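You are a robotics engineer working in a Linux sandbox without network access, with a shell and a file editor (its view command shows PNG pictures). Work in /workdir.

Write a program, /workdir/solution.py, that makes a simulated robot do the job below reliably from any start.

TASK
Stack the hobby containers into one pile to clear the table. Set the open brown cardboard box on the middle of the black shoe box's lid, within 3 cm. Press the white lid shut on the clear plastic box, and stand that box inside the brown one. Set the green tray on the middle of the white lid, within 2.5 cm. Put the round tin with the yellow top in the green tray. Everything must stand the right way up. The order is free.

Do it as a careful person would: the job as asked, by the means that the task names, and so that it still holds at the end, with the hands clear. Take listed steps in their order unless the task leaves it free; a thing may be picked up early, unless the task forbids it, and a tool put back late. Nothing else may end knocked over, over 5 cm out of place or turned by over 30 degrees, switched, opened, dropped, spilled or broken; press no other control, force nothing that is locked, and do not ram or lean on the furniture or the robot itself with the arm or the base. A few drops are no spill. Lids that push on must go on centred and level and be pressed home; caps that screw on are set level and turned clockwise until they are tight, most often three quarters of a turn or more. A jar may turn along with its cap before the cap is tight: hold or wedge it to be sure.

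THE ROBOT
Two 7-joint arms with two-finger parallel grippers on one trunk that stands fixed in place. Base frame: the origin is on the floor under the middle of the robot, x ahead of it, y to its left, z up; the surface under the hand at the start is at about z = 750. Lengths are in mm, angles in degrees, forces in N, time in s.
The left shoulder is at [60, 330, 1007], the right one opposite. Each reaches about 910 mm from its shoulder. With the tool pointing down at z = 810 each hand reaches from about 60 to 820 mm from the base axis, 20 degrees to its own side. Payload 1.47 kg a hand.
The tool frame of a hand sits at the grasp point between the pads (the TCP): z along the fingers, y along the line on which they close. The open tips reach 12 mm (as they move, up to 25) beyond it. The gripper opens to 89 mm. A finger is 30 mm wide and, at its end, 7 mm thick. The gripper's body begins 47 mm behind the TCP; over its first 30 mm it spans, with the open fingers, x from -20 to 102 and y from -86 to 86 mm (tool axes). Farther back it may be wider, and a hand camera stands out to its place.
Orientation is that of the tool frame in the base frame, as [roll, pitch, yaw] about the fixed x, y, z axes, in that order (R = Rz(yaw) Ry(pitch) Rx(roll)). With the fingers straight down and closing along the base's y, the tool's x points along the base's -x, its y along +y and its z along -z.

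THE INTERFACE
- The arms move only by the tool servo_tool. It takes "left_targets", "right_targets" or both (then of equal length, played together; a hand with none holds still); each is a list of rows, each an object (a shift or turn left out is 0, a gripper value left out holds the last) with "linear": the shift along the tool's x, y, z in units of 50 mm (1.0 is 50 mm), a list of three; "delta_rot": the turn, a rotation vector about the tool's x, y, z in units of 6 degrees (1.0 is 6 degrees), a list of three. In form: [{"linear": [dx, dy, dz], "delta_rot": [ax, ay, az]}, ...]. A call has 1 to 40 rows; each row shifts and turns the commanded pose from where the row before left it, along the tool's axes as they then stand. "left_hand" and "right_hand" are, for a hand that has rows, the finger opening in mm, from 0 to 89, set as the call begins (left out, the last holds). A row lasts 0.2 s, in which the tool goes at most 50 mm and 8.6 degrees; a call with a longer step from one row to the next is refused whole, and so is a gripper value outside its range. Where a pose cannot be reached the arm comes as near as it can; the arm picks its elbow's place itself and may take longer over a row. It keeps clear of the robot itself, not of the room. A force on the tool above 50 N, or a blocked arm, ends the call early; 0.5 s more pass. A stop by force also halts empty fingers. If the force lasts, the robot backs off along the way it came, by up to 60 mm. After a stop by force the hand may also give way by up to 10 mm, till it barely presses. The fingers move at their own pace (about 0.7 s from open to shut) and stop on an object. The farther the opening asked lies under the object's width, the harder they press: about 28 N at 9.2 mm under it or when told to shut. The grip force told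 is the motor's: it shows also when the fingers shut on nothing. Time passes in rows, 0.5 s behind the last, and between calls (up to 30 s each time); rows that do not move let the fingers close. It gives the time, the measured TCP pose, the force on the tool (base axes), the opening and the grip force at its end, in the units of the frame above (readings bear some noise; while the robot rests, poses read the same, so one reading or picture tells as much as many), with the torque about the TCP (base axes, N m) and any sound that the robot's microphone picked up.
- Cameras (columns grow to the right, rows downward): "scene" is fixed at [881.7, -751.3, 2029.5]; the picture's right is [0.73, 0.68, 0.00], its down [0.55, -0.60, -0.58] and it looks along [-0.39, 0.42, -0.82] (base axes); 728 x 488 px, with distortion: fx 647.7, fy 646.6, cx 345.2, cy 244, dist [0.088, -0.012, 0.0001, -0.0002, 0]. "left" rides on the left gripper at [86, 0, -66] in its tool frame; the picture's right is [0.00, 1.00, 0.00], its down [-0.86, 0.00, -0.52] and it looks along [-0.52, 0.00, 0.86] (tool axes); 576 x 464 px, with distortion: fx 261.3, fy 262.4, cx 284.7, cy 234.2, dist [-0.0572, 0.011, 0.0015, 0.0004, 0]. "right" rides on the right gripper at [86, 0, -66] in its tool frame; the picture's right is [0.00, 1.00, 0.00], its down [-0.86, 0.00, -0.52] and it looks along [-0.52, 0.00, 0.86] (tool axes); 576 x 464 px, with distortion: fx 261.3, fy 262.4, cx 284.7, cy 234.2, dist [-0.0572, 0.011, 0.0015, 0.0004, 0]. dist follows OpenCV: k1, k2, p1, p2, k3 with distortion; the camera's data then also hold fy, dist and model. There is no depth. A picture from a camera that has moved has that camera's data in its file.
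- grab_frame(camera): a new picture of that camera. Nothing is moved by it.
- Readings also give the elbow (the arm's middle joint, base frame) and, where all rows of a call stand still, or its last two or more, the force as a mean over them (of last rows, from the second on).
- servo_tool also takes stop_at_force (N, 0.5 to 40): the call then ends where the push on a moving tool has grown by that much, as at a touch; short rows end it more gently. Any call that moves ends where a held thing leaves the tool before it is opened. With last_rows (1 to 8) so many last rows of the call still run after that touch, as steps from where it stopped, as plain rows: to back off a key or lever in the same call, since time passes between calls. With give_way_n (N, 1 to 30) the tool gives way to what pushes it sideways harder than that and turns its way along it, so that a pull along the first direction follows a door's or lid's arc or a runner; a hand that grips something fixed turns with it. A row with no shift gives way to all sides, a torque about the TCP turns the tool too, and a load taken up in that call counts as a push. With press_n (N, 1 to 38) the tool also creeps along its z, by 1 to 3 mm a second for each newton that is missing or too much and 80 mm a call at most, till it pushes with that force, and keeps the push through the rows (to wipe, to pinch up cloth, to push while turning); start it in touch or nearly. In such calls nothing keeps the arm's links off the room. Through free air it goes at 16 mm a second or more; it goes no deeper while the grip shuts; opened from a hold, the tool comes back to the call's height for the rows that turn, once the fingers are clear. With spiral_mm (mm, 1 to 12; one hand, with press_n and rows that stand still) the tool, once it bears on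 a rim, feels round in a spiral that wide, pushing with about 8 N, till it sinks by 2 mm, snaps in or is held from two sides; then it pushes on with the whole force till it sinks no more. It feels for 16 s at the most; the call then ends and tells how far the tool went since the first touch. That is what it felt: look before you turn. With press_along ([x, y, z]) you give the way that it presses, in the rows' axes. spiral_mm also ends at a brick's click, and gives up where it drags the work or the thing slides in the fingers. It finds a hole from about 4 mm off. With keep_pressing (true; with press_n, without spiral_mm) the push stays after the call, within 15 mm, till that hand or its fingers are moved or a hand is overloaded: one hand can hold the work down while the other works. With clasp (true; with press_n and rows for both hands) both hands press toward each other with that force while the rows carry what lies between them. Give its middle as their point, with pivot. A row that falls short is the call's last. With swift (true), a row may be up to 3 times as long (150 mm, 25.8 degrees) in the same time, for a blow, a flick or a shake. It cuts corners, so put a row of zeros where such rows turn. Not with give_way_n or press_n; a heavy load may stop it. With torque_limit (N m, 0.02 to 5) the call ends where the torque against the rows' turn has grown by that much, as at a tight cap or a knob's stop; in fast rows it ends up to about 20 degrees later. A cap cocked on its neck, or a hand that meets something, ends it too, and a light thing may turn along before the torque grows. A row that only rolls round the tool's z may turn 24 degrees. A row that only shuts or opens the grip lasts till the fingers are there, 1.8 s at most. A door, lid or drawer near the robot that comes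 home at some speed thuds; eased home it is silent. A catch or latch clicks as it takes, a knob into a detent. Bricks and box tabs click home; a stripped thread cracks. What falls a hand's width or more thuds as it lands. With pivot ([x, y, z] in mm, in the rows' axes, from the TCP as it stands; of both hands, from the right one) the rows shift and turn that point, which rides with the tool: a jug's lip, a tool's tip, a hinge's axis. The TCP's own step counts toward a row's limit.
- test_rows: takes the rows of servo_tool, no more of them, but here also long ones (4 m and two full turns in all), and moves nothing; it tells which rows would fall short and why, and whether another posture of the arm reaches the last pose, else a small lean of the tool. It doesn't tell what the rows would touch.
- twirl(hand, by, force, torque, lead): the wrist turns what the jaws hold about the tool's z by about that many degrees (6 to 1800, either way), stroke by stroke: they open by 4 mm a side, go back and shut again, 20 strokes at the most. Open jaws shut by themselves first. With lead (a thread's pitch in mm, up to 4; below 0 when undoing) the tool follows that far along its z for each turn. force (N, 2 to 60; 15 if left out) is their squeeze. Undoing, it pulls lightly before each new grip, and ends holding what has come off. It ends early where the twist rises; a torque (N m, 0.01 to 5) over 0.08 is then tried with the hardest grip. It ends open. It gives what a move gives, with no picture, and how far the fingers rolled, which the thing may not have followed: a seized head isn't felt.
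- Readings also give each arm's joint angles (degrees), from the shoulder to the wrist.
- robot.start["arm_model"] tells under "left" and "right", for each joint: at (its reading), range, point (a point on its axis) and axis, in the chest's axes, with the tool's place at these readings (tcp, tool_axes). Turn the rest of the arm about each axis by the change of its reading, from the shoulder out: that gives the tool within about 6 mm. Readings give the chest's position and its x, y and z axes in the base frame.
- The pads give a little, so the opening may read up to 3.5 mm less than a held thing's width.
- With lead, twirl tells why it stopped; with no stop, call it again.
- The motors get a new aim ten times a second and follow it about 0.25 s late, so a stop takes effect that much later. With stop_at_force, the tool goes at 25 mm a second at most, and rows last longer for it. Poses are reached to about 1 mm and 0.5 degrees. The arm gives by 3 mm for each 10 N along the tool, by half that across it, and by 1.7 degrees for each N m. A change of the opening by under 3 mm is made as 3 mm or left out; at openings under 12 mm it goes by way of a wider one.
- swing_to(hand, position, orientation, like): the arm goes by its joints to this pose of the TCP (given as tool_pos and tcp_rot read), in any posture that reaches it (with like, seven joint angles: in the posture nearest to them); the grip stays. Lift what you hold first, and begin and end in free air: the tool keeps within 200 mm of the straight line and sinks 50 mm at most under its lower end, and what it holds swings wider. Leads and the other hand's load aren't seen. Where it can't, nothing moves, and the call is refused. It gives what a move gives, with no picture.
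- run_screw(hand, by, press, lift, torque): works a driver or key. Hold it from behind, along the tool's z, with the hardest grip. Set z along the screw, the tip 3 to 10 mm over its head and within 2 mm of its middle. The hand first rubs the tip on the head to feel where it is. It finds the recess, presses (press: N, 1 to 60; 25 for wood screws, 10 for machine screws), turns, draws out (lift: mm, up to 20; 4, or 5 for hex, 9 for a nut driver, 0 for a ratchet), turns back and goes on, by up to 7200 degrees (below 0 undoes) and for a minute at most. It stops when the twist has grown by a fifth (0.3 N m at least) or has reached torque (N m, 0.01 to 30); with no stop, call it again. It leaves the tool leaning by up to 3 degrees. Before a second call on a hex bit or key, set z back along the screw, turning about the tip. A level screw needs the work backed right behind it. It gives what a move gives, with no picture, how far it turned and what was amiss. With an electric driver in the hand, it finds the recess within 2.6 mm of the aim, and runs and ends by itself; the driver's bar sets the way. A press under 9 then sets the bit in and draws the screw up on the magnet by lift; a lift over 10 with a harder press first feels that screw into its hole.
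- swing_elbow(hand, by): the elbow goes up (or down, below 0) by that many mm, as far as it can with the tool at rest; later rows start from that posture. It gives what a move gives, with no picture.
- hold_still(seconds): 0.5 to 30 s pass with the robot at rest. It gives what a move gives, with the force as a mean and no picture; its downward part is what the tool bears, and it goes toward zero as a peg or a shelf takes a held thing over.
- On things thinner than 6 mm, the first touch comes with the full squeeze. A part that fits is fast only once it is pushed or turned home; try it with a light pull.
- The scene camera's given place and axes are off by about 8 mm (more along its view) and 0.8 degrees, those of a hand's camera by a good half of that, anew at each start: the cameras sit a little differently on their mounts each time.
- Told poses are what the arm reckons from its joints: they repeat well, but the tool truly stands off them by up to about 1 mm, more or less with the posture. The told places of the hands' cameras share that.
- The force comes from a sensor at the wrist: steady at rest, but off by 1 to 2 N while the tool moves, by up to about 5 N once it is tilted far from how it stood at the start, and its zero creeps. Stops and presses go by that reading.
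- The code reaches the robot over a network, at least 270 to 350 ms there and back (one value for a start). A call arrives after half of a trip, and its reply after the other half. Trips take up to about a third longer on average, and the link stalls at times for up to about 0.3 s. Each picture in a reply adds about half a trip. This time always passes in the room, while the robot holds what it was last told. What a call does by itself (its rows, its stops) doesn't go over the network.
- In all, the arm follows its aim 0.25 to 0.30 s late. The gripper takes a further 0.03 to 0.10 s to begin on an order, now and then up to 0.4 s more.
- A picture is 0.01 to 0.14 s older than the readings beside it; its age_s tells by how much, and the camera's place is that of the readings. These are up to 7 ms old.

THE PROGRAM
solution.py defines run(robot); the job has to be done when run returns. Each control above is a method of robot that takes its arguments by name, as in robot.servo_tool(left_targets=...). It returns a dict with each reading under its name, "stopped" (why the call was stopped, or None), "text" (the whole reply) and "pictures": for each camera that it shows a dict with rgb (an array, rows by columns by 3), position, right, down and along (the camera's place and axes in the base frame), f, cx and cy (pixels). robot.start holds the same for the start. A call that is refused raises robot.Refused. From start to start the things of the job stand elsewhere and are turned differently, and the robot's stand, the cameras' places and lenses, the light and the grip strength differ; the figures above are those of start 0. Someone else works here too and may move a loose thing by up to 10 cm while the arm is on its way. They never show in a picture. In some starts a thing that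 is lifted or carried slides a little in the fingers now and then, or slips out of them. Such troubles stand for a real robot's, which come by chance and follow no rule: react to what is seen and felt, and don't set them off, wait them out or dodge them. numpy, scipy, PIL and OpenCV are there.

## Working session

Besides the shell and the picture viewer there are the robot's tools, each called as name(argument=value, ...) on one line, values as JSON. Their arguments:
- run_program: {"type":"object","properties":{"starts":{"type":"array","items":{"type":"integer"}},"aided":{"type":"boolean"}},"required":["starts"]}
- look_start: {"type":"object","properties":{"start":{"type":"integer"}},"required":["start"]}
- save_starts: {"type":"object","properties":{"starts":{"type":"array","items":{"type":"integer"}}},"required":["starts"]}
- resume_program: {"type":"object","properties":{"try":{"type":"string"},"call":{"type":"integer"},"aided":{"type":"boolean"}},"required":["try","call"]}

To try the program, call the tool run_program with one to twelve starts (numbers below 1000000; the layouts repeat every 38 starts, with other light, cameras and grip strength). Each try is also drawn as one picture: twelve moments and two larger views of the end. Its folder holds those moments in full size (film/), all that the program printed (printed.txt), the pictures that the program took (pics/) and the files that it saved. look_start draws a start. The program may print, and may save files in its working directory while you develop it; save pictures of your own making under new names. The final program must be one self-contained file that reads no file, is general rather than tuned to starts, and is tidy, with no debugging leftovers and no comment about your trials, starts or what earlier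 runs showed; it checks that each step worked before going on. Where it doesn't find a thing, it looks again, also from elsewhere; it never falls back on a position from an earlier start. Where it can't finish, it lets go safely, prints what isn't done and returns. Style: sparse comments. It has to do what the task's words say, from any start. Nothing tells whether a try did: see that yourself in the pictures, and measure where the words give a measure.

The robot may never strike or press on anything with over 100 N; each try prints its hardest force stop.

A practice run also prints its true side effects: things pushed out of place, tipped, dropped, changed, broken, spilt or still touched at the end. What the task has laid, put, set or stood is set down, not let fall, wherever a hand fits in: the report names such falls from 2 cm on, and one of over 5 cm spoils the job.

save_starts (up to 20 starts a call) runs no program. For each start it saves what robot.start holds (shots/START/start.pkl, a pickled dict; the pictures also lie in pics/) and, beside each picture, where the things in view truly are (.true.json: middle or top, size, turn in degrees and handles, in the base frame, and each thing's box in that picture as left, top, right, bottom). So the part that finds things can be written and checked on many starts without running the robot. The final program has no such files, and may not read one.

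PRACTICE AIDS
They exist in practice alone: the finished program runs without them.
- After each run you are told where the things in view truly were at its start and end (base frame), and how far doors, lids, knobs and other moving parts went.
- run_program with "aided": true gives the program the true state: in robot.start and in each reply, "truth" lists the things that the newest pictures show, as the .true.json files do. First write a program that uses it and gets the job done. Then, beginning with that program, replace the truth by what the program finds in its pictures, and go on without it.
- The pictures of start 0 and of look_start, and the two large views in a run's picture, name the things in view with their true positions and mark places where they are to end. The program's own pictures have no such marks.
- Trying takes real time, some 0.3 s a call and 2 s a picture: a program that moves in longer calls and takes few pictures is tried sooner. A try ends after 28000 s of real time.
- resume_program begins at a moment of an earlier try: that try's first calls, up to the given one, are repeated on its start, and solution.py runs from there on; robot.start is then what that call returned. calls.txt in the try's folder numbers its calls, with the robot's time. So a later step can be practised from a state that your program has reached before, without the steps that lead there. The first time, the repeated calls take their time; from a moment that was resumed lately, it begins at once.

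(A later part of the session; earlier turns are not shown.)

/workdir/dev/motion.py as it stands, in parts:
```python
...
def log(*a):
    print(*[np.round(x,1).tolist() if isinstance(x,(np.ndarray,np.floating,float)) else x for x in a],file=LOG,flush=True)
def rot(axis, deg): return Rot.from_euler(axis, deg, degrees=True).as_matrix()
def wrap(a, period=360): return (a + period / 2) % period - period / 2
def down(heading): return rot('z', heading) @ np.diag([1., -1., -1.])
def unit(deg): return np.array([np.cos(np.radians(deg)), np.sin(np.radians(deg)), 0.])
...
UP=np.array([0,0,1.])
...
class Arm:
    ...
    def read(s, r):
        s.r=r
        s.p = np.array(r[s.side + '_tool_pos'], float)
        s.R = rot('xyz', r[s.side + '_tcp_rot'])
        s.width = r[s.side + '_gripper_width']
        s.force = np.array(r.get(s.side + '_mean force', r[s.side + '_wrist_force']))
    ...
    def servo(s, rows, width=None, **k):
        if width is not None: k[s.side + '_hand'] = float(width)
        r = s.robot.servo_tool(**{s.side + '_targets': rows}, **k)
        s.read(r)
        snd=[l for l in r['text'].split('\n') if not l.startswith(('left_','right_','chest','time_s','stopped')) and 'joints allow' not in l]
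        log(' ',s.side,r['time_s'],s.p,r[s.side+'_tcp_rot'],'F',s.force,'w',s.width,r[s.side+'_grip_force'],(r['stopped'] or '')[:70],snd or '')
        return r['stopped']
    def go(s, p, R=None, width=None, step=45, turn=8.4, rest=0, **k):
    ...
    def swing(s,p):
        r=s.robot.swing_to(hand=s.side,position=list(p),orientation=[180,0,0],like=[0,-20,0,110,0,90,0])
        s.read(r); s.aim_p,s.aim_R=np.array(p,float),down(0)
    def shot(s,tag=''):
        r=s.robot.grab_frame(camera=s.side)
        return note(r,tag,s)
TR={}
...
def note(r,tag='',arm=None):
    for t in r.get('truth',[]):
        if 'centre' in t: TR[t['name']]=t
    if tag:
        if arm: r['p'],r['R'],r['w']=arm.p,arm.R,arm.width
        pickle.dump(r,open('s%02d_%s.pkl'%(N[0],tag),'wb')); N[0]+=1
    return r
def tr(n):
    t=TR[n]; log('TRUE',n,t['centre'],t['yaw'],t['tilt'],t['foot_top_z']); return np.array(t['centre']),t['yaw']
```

```bash
cd /workdir; ls; ls dev runs; grep RES runs/014_start2/log.txt; cat dev/motion.py
```

```text
dev
pics
runs
shots
solution.py
start0
dev:
base.py
e1.py
e10.py
e11.py
e2.py
e3.py
e4.py
e5.py
e6.py
e7.py
e8.py
e9.py
m.png
m1.png
m2.png
m3.png
mont.py
motion.py
mp.py
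pk.py
tab.py
tab2.py
util.py

runs:
003_start0
004_start0
005_start0
006_start0
006_start1
006_start2
006_start3
007_start1
008_start3
009_start2
010_start2
011_start2
012_start2
013_start2
014_start2
RES 0 0 0 lid-tub [1.4, 0.4, 61.0] dy0 t1 w12.0 F-0.2 z869.8| lid-tub [1.4, 0.4, 39.0] dy0 t1 w12.0 F-0.1 z848.5| lid-tub [1.4, 0.4, 35.0] dy0 t4 w22.1 F-0.1 z873.9|
RES lost
RES lost
RES lost
RES lost
RES lost
RES lost
RES lost
RES lost
RES lost
RES lost
RES lost
RES lost
RES lost
RES lost
RES lost
import numpy as np, cv2, pickle, time
from scipy.spatial.transform import Rotation as Rot
LOG=open('log.txt','w')
def log(*a):
    print(*[np.round(x,1).tolist() if isinstance(x,(np.ndarray,np.floating,float)) else x for x in a],file=LOG,flush=True)
def rot(axis, deg): return Rot.from_euler(axis, deg, degrees=True).as_matrix()
def wrap(a, period=360): return (a + period / 2) % period - period / 2
def down(heading): return rot('z', heading) @ np.diag([1., -1., -1.])
def unit(deg): return np.array([np.cos(np.radians(deg)), np.sin(np.radians(deg)), 0.])
def bearing(v): return np.degrees(np.arctan2(v[1], v[0]))
UP=np.array([0,0,1.])
def tip(w): return np.interp(w,[0,15,25,40,60,89],[24.4,25.1,25.2,24.2,21,12.2])
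class Arm:
    def __init__(s, robot, side):
        s.robot, s.side = robot, side
        s.shoulder = np.array(robot.start['chest position']) + robot.start['arm_model'][side]['point'][0]
        s.read(robot.start); s.aim_p, s.aim_R = s.p, s.R
    def read(s, r):
        s.r=r
        s.p = np.array(r[s.side + '_tool_pos'], float)
        s.R = rot('xyz', r[s.side + '_tcp_rot'])
        s.width = r[s.side + '_gripper_width']
        s.force = np.array(r.get(s.side + '_mean force', r[s.side + '_wrist_force']))
    def twist(s, p, R):
        return wrap(bearing(R[:, 1]) + 90 - bearing(p - s.shoulder))
    def rows(s, p, R, step, turn):
        p0, R0 = s.aim_p, s.aim_R
        a0, a1 = (bearing(q - s.shoulder) + s.twist(q, Q) for q, Q in ((p0, R0), (p, R)))
        lean0 = rot('z', -a0) @ R0
        lean = Rot.from_matrix(lean0.T @ rot('z', -a1) @ R).as_rotvec()
        n = int(max(1, np.ceil(np.linalg.norm(p - p0) / step), np.ceil((abs(a1 - a0) + np.degrees(np.linalg.norm(lean))) / turn)))
        rows, Q = [], R0
        for t in np.arange(1, n + 1) / n:
            Qn = rot('z', a0 + t * (a1 - a0)) @ lean0 @ Rot.from_rotvec(t * lean).as_matrix()
            rows.append({'linear': (Q.T @ (p - p0) / n / 50).tolist(), 'delta_rot': (Rot.from_matrix(Q.T @ Qn).as_rotvec(degrees=True) / 6).tolist()})
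            Q = Qn
        return rows
    def servo(s, rows, width=None, **k):
        if width is not None: k[s.side + '_hand'] = float(width)
        r = s.robot.servo_tool(**{s.side + '_targets': rows}, **k)
        s.read(r)
        snd=[l for l in r['text'].split('\n') if not l.startswith(('left_','right_','chest','time_s','stopped')) and 'joints allow' not in l]
        log(' ',s.side,r['time_s'],s.p,r[s.side+'_tcp_rot'],'F',s.force,'w',s.width,r[s.side+'_grip_force'],(r['stopped'] or '')[:70],snd or '')
        return r['stopped']
    def go(s, p, R=None, width=None, step=45, turn=8.4, rest=0, **k):
        p = np.array(p, float); R = s.aim_R if R is None else R
        rows = s.rows(p, R, step, turn) + [{'linear': [0, 0, 0]}] * rest
        for i in range(0, len(rows), 40):
            stop = s.servo(rows[i:i + 40], width, **k)
            if stop: break
        if stop or np.linalg.norm(s.p - p) > 4: s.aim_p, s.aim_R = s.p, s.R
        else: s.aim_p, s.aim_R = p, R
        return stop
    def grip(s, width, n=2): return s.servo([{'linear': [0, 0, 0]}] * n, width)
    def swing(s,p):
        r=s.robot.swing_to(hand=s.side,position=list(p),orientation=[180,0,0],like=[0,-20,0,110,0,90,0])
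        s.read(r); s.aim_p,s.aim_R=np.array(p,float),down(0)
    def shot(s,tag=''):
        r=s.robot.grab_frame(camera=s.side)
        return note(r,tag,s)
TR={}
N=[0]
def note(r,tag='',arm=None):
    for t in r.get('truth',[]):
        if 'centre' in t: TR[t['name']]=t
    if tag:
        if arm: r['p'],r['R'],r['w']=arm.p,arm.R,arm.width
        pickle.dump(r,open('s%02d_%s.pkl'%(N[0],tag),'wb')); N[0]+=1
    return r
def tr(n):
    t=TR[n]; log('TRUE',n,t['centre'],t['yaw'],t['tilt'],t['foot_top_z']); return np.array(t['centre']),t['yaw']
```

```bash
cd /workdir; cat dev/e11.py; cat dev/e6.py; cat dev/util.py dev/pk.py dev/mp.py
```

```text
Z=[{'linear':[0,0,0]}]
def rel(R,tag=''):
    R.shot(tag); t=TR['lid']; u=TR['lidded parts box']; d=rot('z',-u['yaw'])@(np.array(t['centre'])-u['centre'])
    return 'lid-tub %s dy%d t%d w%.1f F%.1f z%.1f|'%(np.round(d,1).tolist(),wrap(t['yaw']-u['yaw'],180),t['tilt'],R.width,R.force[2],R.p[2])
def pick(R,first=False):
    c,yaw=tr('lid'); h=wrap(yaw+60,180)-60; p=c+unit(h+90)*-42; p[2]+=38
    Q=(rot('x',3.3) if first else np.eye(3))@down(h)
    R.go(p+UP*15,Q,width=26); R.go(p-UP*14,step=2,stop_at_force=2); R.servo(Z*4,width=0,press_n=3); R.aim_p=R.p
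    R.go(R.aim_p+UP*12,step=4); R.go(R.aim_p+UP*(70 if first else 20),down(h),step=20)
    return h
def run(robot):
    note(robot.start)
    L,R=Arm(robot,'left'),Arm(robot,'right')
    R.swing([380,-400,1080]); L.swing([380,400,1080])
    c,yaw=tr('lid'); R.go([c[0],c[1]-50,940],down(-90),width=26)
    first=True
    for dx,dy,da in ((0,0,0),(2,0,0),(-2,0,0),(0,2,0),(0,-2,0),(0,0,2),(4,0,0),(-4,0,0),(0,4,0),(0,-4,0),(0,0,4),(6,0,0),(0,6,0),(-6,0,0),(0,-6,0),(0,9,0)):
        h=pick(R,first); first=False; R.shot(); c,yaw=tr('lid'); tc,ty=tr('lidded parts box')
        if R.width<5: log('RES lost'); R.go(R.aim_p+UP*20); R.shot(); continue
        d=wrap(ty+da-yaw,180); q=tc+rot('z',ty)@[dx,dy,0]+rot('z',d)@(R.p-c); q[2]=R.p[2]; dz=R.p[2]-c[2]
        R.go(q,down(h+d),step=25,rest=2); o=[rel(R)]
        q[2]=828+dz; R.go(q,step=10); q[2]=810+dz
        R.go(q,step=2,stop_at_force=2); o+=[rel(R)]
        R.grip(22); R.go(R.p+UP*25); o+=[rel(R,'off%d_%d_%d'%(dx,dy,da))]
        log('RES',dx,dy,da,*o)
def pinch_opts(c,yaw,half,sides):
    for k in sides:
        n=yaw+90*k; p=c+unit(n)*half[k%2]
        for h in (n+90,n-90): yield p,h,n
def run(robot):
    note(robot.start)
    L,R=Arm(robot,'left'),Arm(robot,'right')
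    R.swing([380,-400,1080]); L.swing([380,400,1080])
    sb,_=tr('box lid')
    c,yaw=tr('kit box')
    best=min(pinch_opts(c,yaw,(98,105.5),range(4)),key=lambda o:abs(L.twist(o[0],down(o[1])))+abs(np.linalg.norm((o[0]-L.shoulder)[:2])-430)+(1000 if o[0][1]<sb[1]+220 else 0))
    p,h,n=best; p=p.copy(); p[2]=786
    L.go(p+UP*100,down(h),width=40); L.shot('kit'); L.go(p,step=15); L.grip(0,3)
    L.go(p+UP*150,step=25); L.shot('kitheld'); tr('kit box')
    dy=wrap(-yaw,180); q=sb+rot('z',dy)@(p-c); q[2]=936
    L.go(q,down(h+dy),step=30); L.shot('kitover'); tr('kit box')
    q[2]=895; L.go(q,step=4,stop_at_force=2.5); L.grip(30,3); L.go(L.p+UP*100); L.shot('kitdone'); kc,ky=tr('kit box')
    L.go([380,400,1080],down(0))
    c,yaw=tr('lidded parts box')
    best=min(pinch_opts(c,yaw,(78,41),(1,3)),key=lambda o:abs(R.twist(o[0],down(o[1])))+abs(np.linalg.norm((o[0]-R.shoulder)[:2])-430))
    p,h,n=best; p=p.copy(); p[2]=811-20+25
    R.go(p+UP*100,down(h),width=36); R.shot('tub'); R.go(p,step=15); R.grip(0,3); R.shot('tubgrip'); tr('lidded parts box')
    R.go(p+UP*40,step=10); R.shot('tubheld'); tr('lidded parts box')
    R.go(p+UP*190,step=25); R.shot(); tr('lidded parts box')
    dy=wrap(-yaw,180); q=kc+rot('z',dy)@(p-c); q[2]=p[2]+190
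    R.go(q,down(h+dy),step=30); R.shot('tubover'); tr('lidded parts box')
    q[2]=p[2]+140; R.go(q); q[2]=p[2]+110
    R.go(q,step=4,stop_at_force=2.5); R.shot();tr('lidded parts box'); R.grip(30,3); R.go(R.p+UP*80); R.shot('tubdone'); tc,ty=tr('lidded parts box')
    c,yaw=tr('lid')
    p=c+[-43,0,0]; p[2]=800; Q=rot('x',3.3)@down(90)
    R.go([p[0],p[1]-50,1020],Q); R.go(p+UP*60); R.shot('lid'); R.go(p); R.go(p-UP*15,step=1,stop_at_force=2); R.grip(0,3)
    R.go(R.aim_p+UP*60,step=15); R.go([p[0],p[1],1010],down(90),step=25); R.shot('lidheld'); c,yaw=tr('lid')
    dy=wrap(ty-yaw-1,180)+1; q=tc+rot('z',dy)@(R.p-c); q[2]=1010
    R.go(q,down(90+dy),step=25); q[2]=985; R.go(q,rest=2); R.shot('lidover'); tr('lid'); tr('lidded parts box')
    note(robot.grab_frame(camera='scene'))
import pickle,json,numpy as np,cv2
def start(s): return pickle.load(open(f'/workdir/shots/{s}/start.pkl','rb'))
def truth(s):
    T={}
    for c in ['scene','left','right']:
        for t in json.load(open(f'/workdir/shots/{s}/pics/000_{c}.true.json'))['things']:
            if 'centre' in t: T[t['name']]=t
    return T
def ray(p,uv):
    K=np.array([[p['f'],0,p['cx']],[0,p['fy'],p['cy']],[0,0,1]])
    x=cv2.undistortPoints(np.array([[uv]],float),K,p['dist'])[0,0]
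    d=x[0]*p['right']+x[1]*p['down']+p['along']; return np.array(p['position']),d/np.linalg.norm(d)
def tri(rs):
    A=sum(np.eye(3)-np.outer(d,d) for o,d in rs); b=sum((np.eye(3)-np.outer(d,d))@o for o,d in rs)
    X=np.linalg.solve(A,b); return X,[round(float(np.linalg.norm(np.cross(X-o,d))),1) for o,d in rs]
import sys,cv2,numpy as np,pickle
out=sys.argv[1]; n=int(sys.argv[2]); sc=float(sys.argv[3])
ims=[]
for f in sys.argv[4:]:
    r=pickle.load(open(f,'rb')); im=list(r['pictures'].values())[0]['rgb'][:,:,::-1]
    im=cv2.resize(im,None,fx=sc,fy=sc,interpolation=cv2.INTER_CUBIC if sc>1 else cv2.INTER_AREA)
    cv2.putText(im,f.split('/')[-1][:-4],(5,18),0,0.55,(0,0,255),2)
    ims.append(im)
H=max(i.shape[0] for i in ims);W=max(i.shape[1] for i in ims)
ims=[np.pad(i,((0,H-i.shape[0]),(0,W-i.shape[1]),(0,0))) for i in ims]
while len(ims)%n: ims.append(ims[0]*0)
cv2.imwrite(out,np.vstack([np.hstack(ims[i:i+n]) for i in range(0,len(ims),n)]))
import sys,cv2,numpy as np
out=sys.argv[1]; n=int(sys.argv[2]); sc=float(sys.argv[3])
ims=[]
for f in sys.argv[4:]:
    im=cv2.imread(f); im=cv2.resize(im,None,fx=sc,fy=sc,interpolation=cv2.INTER_CUBIC if sc>1 else cv2.INTER_AREA)
    cv2.putText(im,f.split('/')[-1],(5,18),0,0.55,(0,0,255),2)
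    ims.append(im)
H=max(i.shape[0] for i in ims);W=max(i.shape[1] for i in ims)
ims=[np.pad(i,((0,H-i.shape[0]),(0,W-i.shape[1]),(0,0))) for i in ims]
while len(ims)%n: ims.append(ims[0]*0)
cv2.imwrite(out,np.vstack([np.hstack(ims[i:i+n]) for i in range(0,len(ims),n)]))
```

```bash
cd /workdir; head -60 runs/014_start2/log.txt | cut -c1-220; ls runs/014_start2 | head -30; python dev/pk.py dev/m.png 2 1.3 runs/014_start2/s00* runs/014_start2/s01*
```

```text
TRUE lid [510.0, -130.0, 763.0] -90.0 3 [750.0, 777.0]
  right 11.1 [510.1, -180.6, 940.6] [179.9, 0.1, -89.9] F [-0.1, 0.0, 0.0] w 26.0 0.1  
TRUE lid [510.0, -130.0, 763.0] -90.0 3 [750.0, 777.0]
  right 12.8 [467.6, -130.2, 816.4] [179.9, 3.2, -89.9] F [0.1, 0.0, 0.1] w 26.0 0.1  
  right 16.6 [468.1, -130.3, 793.1] [-180.0, 3.3, -89.9] F [-0.3, -0.3, 0.9] w 26.0 0.1 stopped in row 14 (right hand): the force on the tool changed by as mu 
  right 19.0 [468.2, -130.7, 793.1] [-180.0, 3.4, -89.9] F [-0.6, 0.1, 3.0] w 12.0 28.3  
  right 21.3 [468.5, -129.5, 803.5] [179.9, 3.3, -89.9] F [-0.1, 0.0, -0.4] w 12.0 27.5  
  right 23.0 [467.7, -129.8, 872.8] [179.9, 0.0, -89.9] F [-0.1, -0.1, -0.5] w 12.0 28.0  
TRUE lid [511.0, -132.0, 844.0] -90.0 1 [835.0, 853.0]
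TRUE lidded parts box [475.0, -411.0, 780.0] 120.0 0 [750.0, 811.0]
  right 27.4 [436.0, -430.0, 869.8] [-179.9, 0.1, -60.1] F [-0.2, -0.3, -0.2] w 12.0 27.7  
  right 29.2 [435.3, -429.7, 854.0] [-179.9, 0.1, -60.1] F [0.0, -0.2, 0.1] w 12.0 27.8  
  right 31.1 [436.0, -429.8, 848.5] [-179.9, 0.1, -60.1] F [-0.1, -0.1, -0.1] w 12.0 28.4 stopped in row 5 (right hand): the force on the tool changed by as muc 
  right 33.1 [436.0, -429.7, 848.7] [-179.9, 0.1, -60.1] F [-0.0, -0.2, 0.1] w 22.1 0.1  
  right 34.1 [435.3, -429.4, 873.9] [-179.8, 0.0, -60.1] F [0.1, -0.3, -0.1] w 22.1 0.0  
RES 0 0 0 lid-tub [1.4, 0.4, 61.0] dy0 t1 w12.0 F-0.2 z869.8| lid-tub [1.4, 0.4, 39.0] dy0 t1 w12.0 F-0.1 z848.5| lid-tub [1.4, 0.4, 35.0] dy0 t4 w22.1 F-0.1 z873.9|
TRUE lid [474.0, -410.0, 815.0] -60.0 4 [800.0, 829.0]
  right 36.2 [437.3, -430.7, 868.3] [-179.9, 0.1, -60.1] F [-0.1, -0.3, 0.2] w 26.0 0.2  
  right 40.0 [437.5, -430.7, 844.0] [-179.8, 0.1, -60.1] F [-0.1, -0.3, 1.1] w 26.0 0.0 stopped in row 15 (right hand): the force on the tool changed by as mu 
  right 41.8 [437.3, -431.0, 843.2] [-179.9, 0.1, -60.1] F [-0.2, -0.3, 0.2] w 0.0 22.2 stopped in row 1 (right hand): the held thing left the tool; the comma 
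  right 43.3 [437.1, -430.7, 855.2] [-179.8, 0.0, -60.1] F [-0.1, -0.1, 0.1] w 0.0 22.4  
  right 44.5 [437.9, -431.2, 875.7] [179.9, -0.3, -60.1] F [0.0, -0.1, 0.4] w 0.0 21.9  
TRUE lid [436.0, -431.0, 793.0] -63.0 49 [750.0, 835.0]
TRUE lidded parts box [489.0, -406.0, 780.0] 118.0 0 [750.0, 811.0]
RES lost
  right 46.0 [436.9, -430.0, 894.8] [179.8, -0.2, -60.1] F [-0.2, -0.2, 0.0] w 0.0 22.4  
TRUE lid [436.0, -431.0, 793.0] -63.0 49 [750.0, 835.0]
  right 47.9 [399.1, -449.9, 846.0] [179.7, -0.1, -62.9] F [-0.2, -0.1, 0.3] w 26.0 0.1  
  right 51.7 [398.5, -449.7, 817.0] [179.6, -0.1, -62.9] F [0.0, -0.3, 0.4] w 26.0 0.1  
  right 54.0 [398.6, -449.7, 813.5] [179.6, -0.1, -62.9] F [-0.1, -0.2, 0.4] w 0.0 22.9  
  right 55.5 [398.9, -449.8, 826.1] [179.7, -0.1, -62.9] F [0.0, 0.0, 0.1] w 0.0 23.4  
  right 56.5 [398.0, -449.8, 846.0] [179.6, -0.1, -62.9] F [-0.1, 0.0, 0.3] w 0.0 22.5  
TRUE lid [436.0, -431.0, 793.0] -63.0 49 [750.0, 835.0]
TRUE lidded parts box [489.0, -406.0, 780.0] 118.0 0 [750.0, 811.0]
RES lost
  right 58.1 [398.5, -449.8, 865.9] [179.7, -0.2, -62.9] F [0.0, 0.1, 0.2] w 0.0 22.4  
TRUE lid [436.0, -431.0, 793.0] -63.0 49 [750.0, 835.0]
  right 60.2 [398.5, -450.3, 846.2] [179.6, -0.1, -62.9] F [-0.1, 0.1, 0.4] w 26.0 0.2  
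  right 64.0 [398.5, -450.0, 817.7] [179.6, -0.1, -62.9] F [-0.3, 0.1, 0.5] w 26.0 0.0  
  right 65.9 [398.9, -450.3, 814.7] [179.6, -0.1, -62.9] F [0.0, -0.0, 0.5] w 0.0 23.5  
  right 67.3 [399.1, -450.5, 826.2] [179.6, -0.1, -62.9] F [-0.1, 0.2, 0.1] w 0.0 22.8  
  right 68.5 [398.0, -450.3, 846.0] [179.6, -0.1, -62.9] F [-0.1, -0.2, 0.2] w 0.0 22.8  
TRUE lid [436.0, -431.0, 793.0] -63.0 49 [750.0, 835.0]
TRUE lidded parts box [489.0, -406.0, 780.0] 118.0 0 [750.0, 811.0]
RES lost
  right 70.0 [398.2, -450.5, 866.3] [179.7, -0.1, -62.9] F [0.0, 0.2, 0.1] w 0.0 22.9  
TRUE lid [436.0, -431.0, 793.0] -63.0 49 [750.0, 835.0]
  right 72.1 [397.8, -449.5, 846.2] [179.6, -0.1, -62.9] F [0.0, 0.0, 0.3] w 26.0 0.1  
  right 76.0 [398.1, -449.9, 816.9] [179.6, -0.1, -62.9] F [0.0, 0.0, 0.4] w 26.0 0.0  
  right 78.0 [398.2, -449.8, 812.7] [179.6, -0.1, -62.9] F [0.1, 0.0, 0.4] w 0.0 23.2  
  right 79.5 [398.3, -450.1, 825.4] [179.6, -0.1, -62.9] F [-0.1, 0.1, 0.1] w 0.0 23.5  
  right 80.6 [398.5, -450.4, 845.1] [179.6, -0.1, -62.9] F [-0.1, 0.0, 0.1] w 0.0 22.8  
TRUE lid [436.0, -431.0, 793.0] -63.0 49 [750.0, 835.0]
TRUE lidded parts box [489.0, -406.0, 780.0] 118.0 0 [750.0, 811.0]
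RES lost
  right 82.2 [397.7, -449.9, 864.9] [179.6, -0.1, -62.9] F [0.0, -0.1, -0.2] w 0.0 22.3  
TRUE lid [436.0, -431.0, 793.0] -63.0 49 [750.0, 835.0]
  right 84.3 [398.5, -450.0, 846.1] [179.6, -0.1, -62.9] F [-0.1, 0.1, 0.3] w 26.0 0.0  
  right 88.2 [398.0, -449.9, 818.0] [179.6, -0.1, -62.9] F [-0.2, 0.0, 0.3] w 26.0 0.0  
  right 90.0 [399.0, -450.5, 814.5] [179.6, -0.1, -62.9] F [-0.2, 0.1, 0.1] w 0.0 22.4  
calls.txt
film
film.png
log.txt
pics
printed.txt
s00_off0_0_0.pkl
solution.pyTraceback (most recent call last):
  File "/workdir/dev/pk.py", line 5, in <module>
    r=pickle.load(open(f,'rb')); im=list(r['pictures'].values())[0]['rgb'][:,:,::-1]
                  ~~~~^^^^^^^^
FileNotFoundError: [Errno 2] No such file or directory: 'runs/014_start2/s01*'
```

View /workdir/dev/m.png

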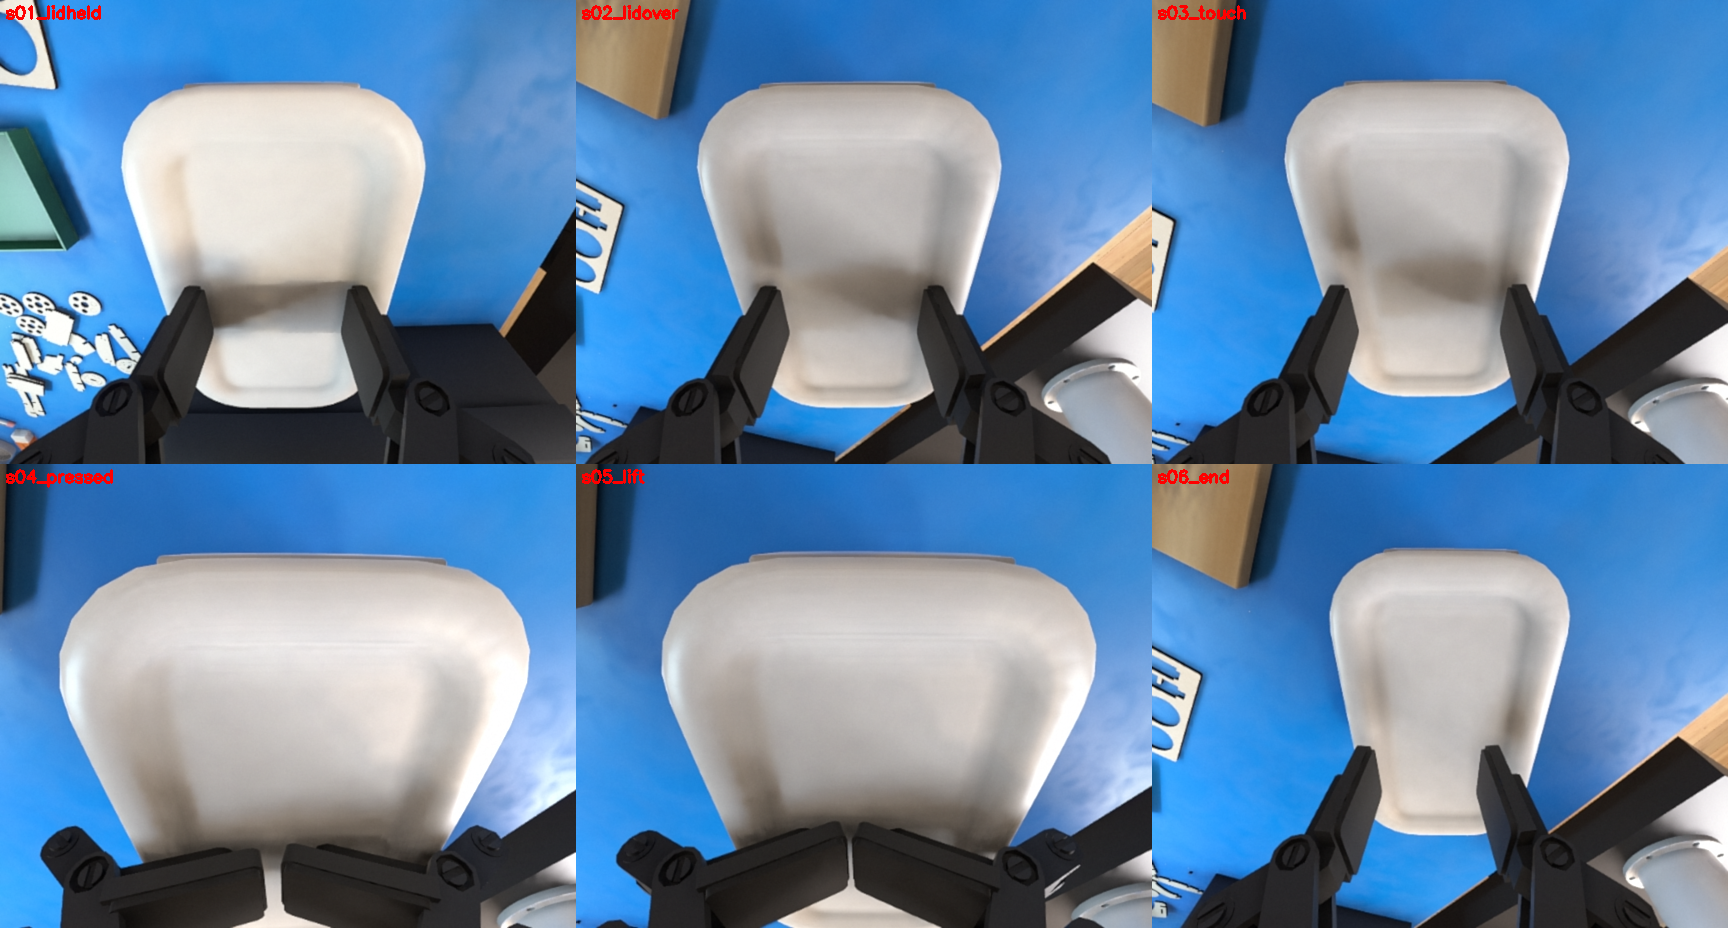

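```bash
cd /workdir; cat > dev/e12.py <<'E'
Z=[{'linear':[0,0,0]}]
def rel(R,tag=''):
    R.shot(tag); t=TR['lid']; u=TR['lidded parts box']; d=rot('z',-u['yaw'])@(np.array(t['centre'])-u['centre'])
    return 'lid-tub %s dy%d t%d tub %s %d w%.1f F%.1f z%.1f|'%(np.round(d,1).tolist(),wrap(t['yaw']-u['yaw'],180),t['tilt'],u['centre'][:2],u['yaw'],R.width,R.force[2],R.p[2])
def pick(R,first=False):
    c,yaw=tr('lid'); h=wrap(yaw+60,180)-60; p=c+unit(h+90)*-42; p[2]+=38
    Q=(rot('x',3.3) if first else np.eye(3))@down(h)
    R.go(p+UP*15,Q,width=26); R.go(p-UP*14,step=2,stop_at_force=2); R.servo(Z*4,width=0,press_n=3); R.aim_p=R.p
    R.go(R.aim_p+UP*12,step=4); R.go(R.aim_p+UP*(70 if first else 20),down(h),step=20)
    return h
def aim(L,cam,target):
    a=np.array(target,float)-cam; a/=np.linalg.norm(a)
    r=np.cross(a,UP); r/=np.linalg.norm(r); d=np.cross(a,r)
    M=np.array([[0,1,0],[-.857,0,-.515],[-.515,0,.857]])
    Q=np.stack([r,d,a],1)@M
    return np.array(cam)-Q@[86,0,-66],Q
def run(robot):
    note(robot.start)
    L,R=Arm(robot,'left'),Arm(robot,'right')
    R.swing([380,-400,1080]); L.swing([380,400,1080])
    c,yaw=tr('lid'); R.go([c[0],c[1]-50,940],down(-90),width=26)
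    h=pick(R,True)
    R.go([c[0]-42,c[1]-20,1150]); R.go([430,-30,1200]); R.shot('held'); lc,_=tr('lid')
    for k,off in enumerate(([0,190,0],[0,170,-70],[110,160,-60])):
        p,Q=aim(L,lc+off,lc)
        try:
            r=robot.swing_to(hand='left',position=p.tolist(),orientation=Rot.from_matrix(Q).as_euler('xyz',degrees=True).tolist()); L.read(r); L.shot('side%d'%k)
        except robot.Refused as e: log('refused',str(e))
    L.swing([380,400,1080])
    R.go([c[0]-42,c[1]-60,1100]); R.go([c[0]-42,c[1]-60,900])
    R.shot(); c,yaw=tr('lid'); tc,ty=tr('lidded parts box')
    d=wrap(ty-yaw,180); off=rot('z',d)@(R.p-c); dz=R.p[2]-c[2]; h+=d
    for dx,dy,da in ((0,0,0),(1,0,0),(-1,0,0),(2,0,0),(-2,0,0),(-3,0,0),(3,0,0),(0,0,0),(0,1,0),(0,-1,0),(0,2,0),(0,-2,0),(0,3,0),(0,-3,0),(0,0,1),(0,0,-1),(0,0,2),(0,0,-2),(-5,0,0),(0,5,0)):
        tc=np.array(TR['lidded parts box']['centre']); 
        q=tc+rot('z',ty)@[dx,dy,0]+rot('z',da)@off; q[2]=825+dz
        R.go(q,down(h+da),step=25,rest=2); q[2]=812+dz
        s=R.go(q,step=1,stop_at_force=1); o=rel(R); R.go(R.aim_p+UP*(825+dz-R.aim_p[2]),step=8)
        log('RES',dx,dy,da,bool(s),o)
        if R.width<5: break
E
cat dev/motion.py dev/e12.py > solution.py; cat shots/2/pics/000_scene.true.json | python -c "
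import json,sys
d=json.load(sys.stdin)
for t in d['things']:
    if 'lid' in t['name']: print(t)
print({k:v for k,v in d.items() if k!='things'})"
```

```text
{'name': 'box lid', 'centre': [440.0, 100.0, 852.0], 'size': [319.0, 199.0, 36.0], 'yaw': 0.0, 'tilt': 0, 'foot_top_z': [834.0, 870.0], 'box': [234, 204, 425, 337]}
{'name': 'lidded parts box', 'centre': [475.0, -411.0, 780.0], 'size': [162.0, 90.0, 61.0], 'yaw': 120.0, 'tilt': 0, 'foot_top_z': [750.0, 811.0], 'box': [179, 155, 244, 201]}
{'name': 'lid', 'centre': [510.0, -130.0, 763.0], 'size': [170.0, 98.0, 17.0], 'yaw': -90.0, 'tilt': 3, 'foot_top_z': [750.0, 777.0], 'box': [220, 223, 275, 260]}
{'time_s': 0.0}
```

run_program(starts=[2], aided=true)

```text
start 2: the program ran to its end; ended at 146 s after 98 calls; force stops 0; side effects: food box/cap is still touched; picture: runs/015_start2/film.png
truly, at the start (base frame, mm): kit box middle [410.0, 462.0, 768.0], turned -9.0 degrees; box lid middle [440.0, 100.0, 852.0], turned 0.0 degrees; lidded parts box middle [475.0, -411.0, 780.0], turned 120.0 degrees; kit box top [410.0, 462.0, 751.0], turned -9.0 degrees; parts tray middle [744.0, -150.0, 758.0], turned 0.0 degrees; lid middle [510.0, -130.0, 763.0], turned -90.0 degrees; tin of beeswax middle [588.0, 288.0, 762.0], turned -167.0 degrees; parts tray top [744.0, -150.0, 751.0], turned 0.0 degrees; shoe box middle [440.0, 100.0, 808.0], turned 0.0 degrees; front bumper middle [643.0, 77.0, 751.0], turned -12.0 degrees; rear bumper middle [667.0, 110.0, 751.0], turned -49.0 degrees; side panel middle [735.0, 190.0, 807.0], turned 18.0 degrees; hub disc middle [686.0, 133.0, 751.0], turned -25.0 degrees; axle bar middle [683.0, 30.0, 751.0], turned -80.0 degrees; hub disc middle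 [694.0, 72.0, 751.0], turned -132.0 degrees; dashboard middle [716.0, 141.0, 751.0], turned -109.0 degrees
truly, at the end (base frame, mm): kit box middle [410.0, 462.0, 768.0], turned -9.0 degrees; box lid middle [440.0, 100.0, 852.0], turned 0.0 degrees; lidded parts box middle [477.0, -416.0, 780.0], turned 120.0 degrees; kit box top [410.0, 462.0, 751.0], turned -9.0 degrees; parts tray middle [744.0, -150.0, 758.0], turned 0.0 degrees; lid middle [472.0, -418.0, 825.0], turned -60.0 degrees; tin of beeswax middle [588.0, 288.0, 762.0], turned -167.0 degrees; parts tray top [744.0, -150.0, 751.0], turned 0.0 degrees; display base middle [655.0, -505.0, 756.0], turned -90.0 degrees; plywood sheet middle [725.0, -285.0, 751.0], turned -8.0 degrees; sanding block middle [790.0, -575.0, 765.0], turned -10.0 degrees; hub disc middle [766.0, -255.0, 751.0], turned -8.0 degrees; shoe box middle [440.0, 100.0, 808.0], turned 0.0 degrees
```

```bash
cd /workdir; grep -E "RES|refused" runs/015_start2/log.txt; python dev/pk.py dev/m.png 2 1.5 runs/015_start2/s0*.pkl
```

```text
refused it found no way there; nothing moved
refused it found no way there; nothing moved
refused it found no way there; nothing moved
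RES 0 0 0 True lid-tub [0.5, 0.9, 39.0] dy0 t1 tub [475.0, -411.0] 120 w12.0 F0.5 z847.4|
RES 1 0 0 True lid-tub [2.2, -0.1, 40.0] dy0 t1 tub [475.0, -411.0] 120 w12.0 F0.5 z848.8|
RES -1 0 0 True lid-tub [0.5, 0.9, 39.0] dy0 t1 tub [475.0, -411.0] 120 w12.0 F0.0 z848.7|
RES 2 0 0 True lid-tub [3.6, 0.2, 40.0] dy0 t1 tub [475.0, -411.0] 120 w12.0 F0.6 z848.8|
RES -2 0 0 False lid-tub [0.0, 0.0, 32.0] dy0 t1 tub [475.0, -411.0] 120 w12.0 F0.1 z840.9|
RES -3 0 0 True lid-tub [-0.5, -0.9, 40.0] dy0 t1 tub [475.0, -412.0] 120 w12.0 F0.8 z848.8|
RES 3 0 0 True lid-tub [3.1, -0.6, 40.0] dy0 t1 tub [475.0, -412.0] 120 w12.0 F0.5 z848.8|
RES 0 0 0 True lid-tub [1.4, 0.4, 39.0] dy0 t1 tub [475.0, -412.0] 120 w12.0 F0.5 z848.1|
RES 0 1 0 True lid-tub [0.5, 0.9, 39.0] dy0 t1 tub [475.0, -412.0] 120 w12.0 F0.6 z848.1|
RES 0 -1 0 True lid-tub [1.7, -1.0, 40.0] dy0 t1 tub [475.0, -412.0] 120 w12.0 F0.5 z849.3|
RES 0 2 0 True lid-tub [0.1, 2.2, 39.0] dy-1 t1 tub [475.0, -412.0] 120 w12.0 F0.4 z848.2|
RES 0 -2 0 True lid-tub [2.1, -2.4, 39.0] dy0 t0 tub [475.0, -412.0] 120 w12.0 F0.6 z849.1|
RES 0 3 0 True lid-tub [0.6, 3.1, 39.0] dy0 t1 tub [475.0, -412.0] 120 w12.0 F0.6 z847.5|
RES 0 -3 0 True lid-tub [-0.1, -2.2, 40.0] dy0 t1 tub [475.0, -411.0] 120 w12.0 F0.3 z849.1|
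RES 0 0 1 True lid-tub [1.4, 0.4, 39.0] dy1 t1 tub [475.0, -411.0] 120 w12.0 F0.4 z848.7|
RES 0 0 -1 True lid-tub [2.2, -0.1, 40.0] dy-1 t1 tub [475.0, -412.0] 120 w12.0 F0.3 z848.7|
RES 0 0 2 True lid-tub [0.5, 0.9, 39.0] dy2 t0 tub [475.0, -412.0] 120 w12.0 F0.3 z848.6|
RES 0 0 -2 True lid-tub [2.2, -0.1, 40.0] dy-2 t0 tub [475.0, -412.0] 120 w12.0 F0.3 z848.8|
RES -5 0 0 True lid-tub [0.0, 0.0, 39.0] dy0 t0 tub [477.0, -416.0] 120 w12.0 F-0.4 z848.4|
RES 0 5 0 True lid-tub [0.8, 5.3, 39.0] dy0 t1 tub [477.0, -416.0] 120 w12.0 F0.1 z848.3|
```

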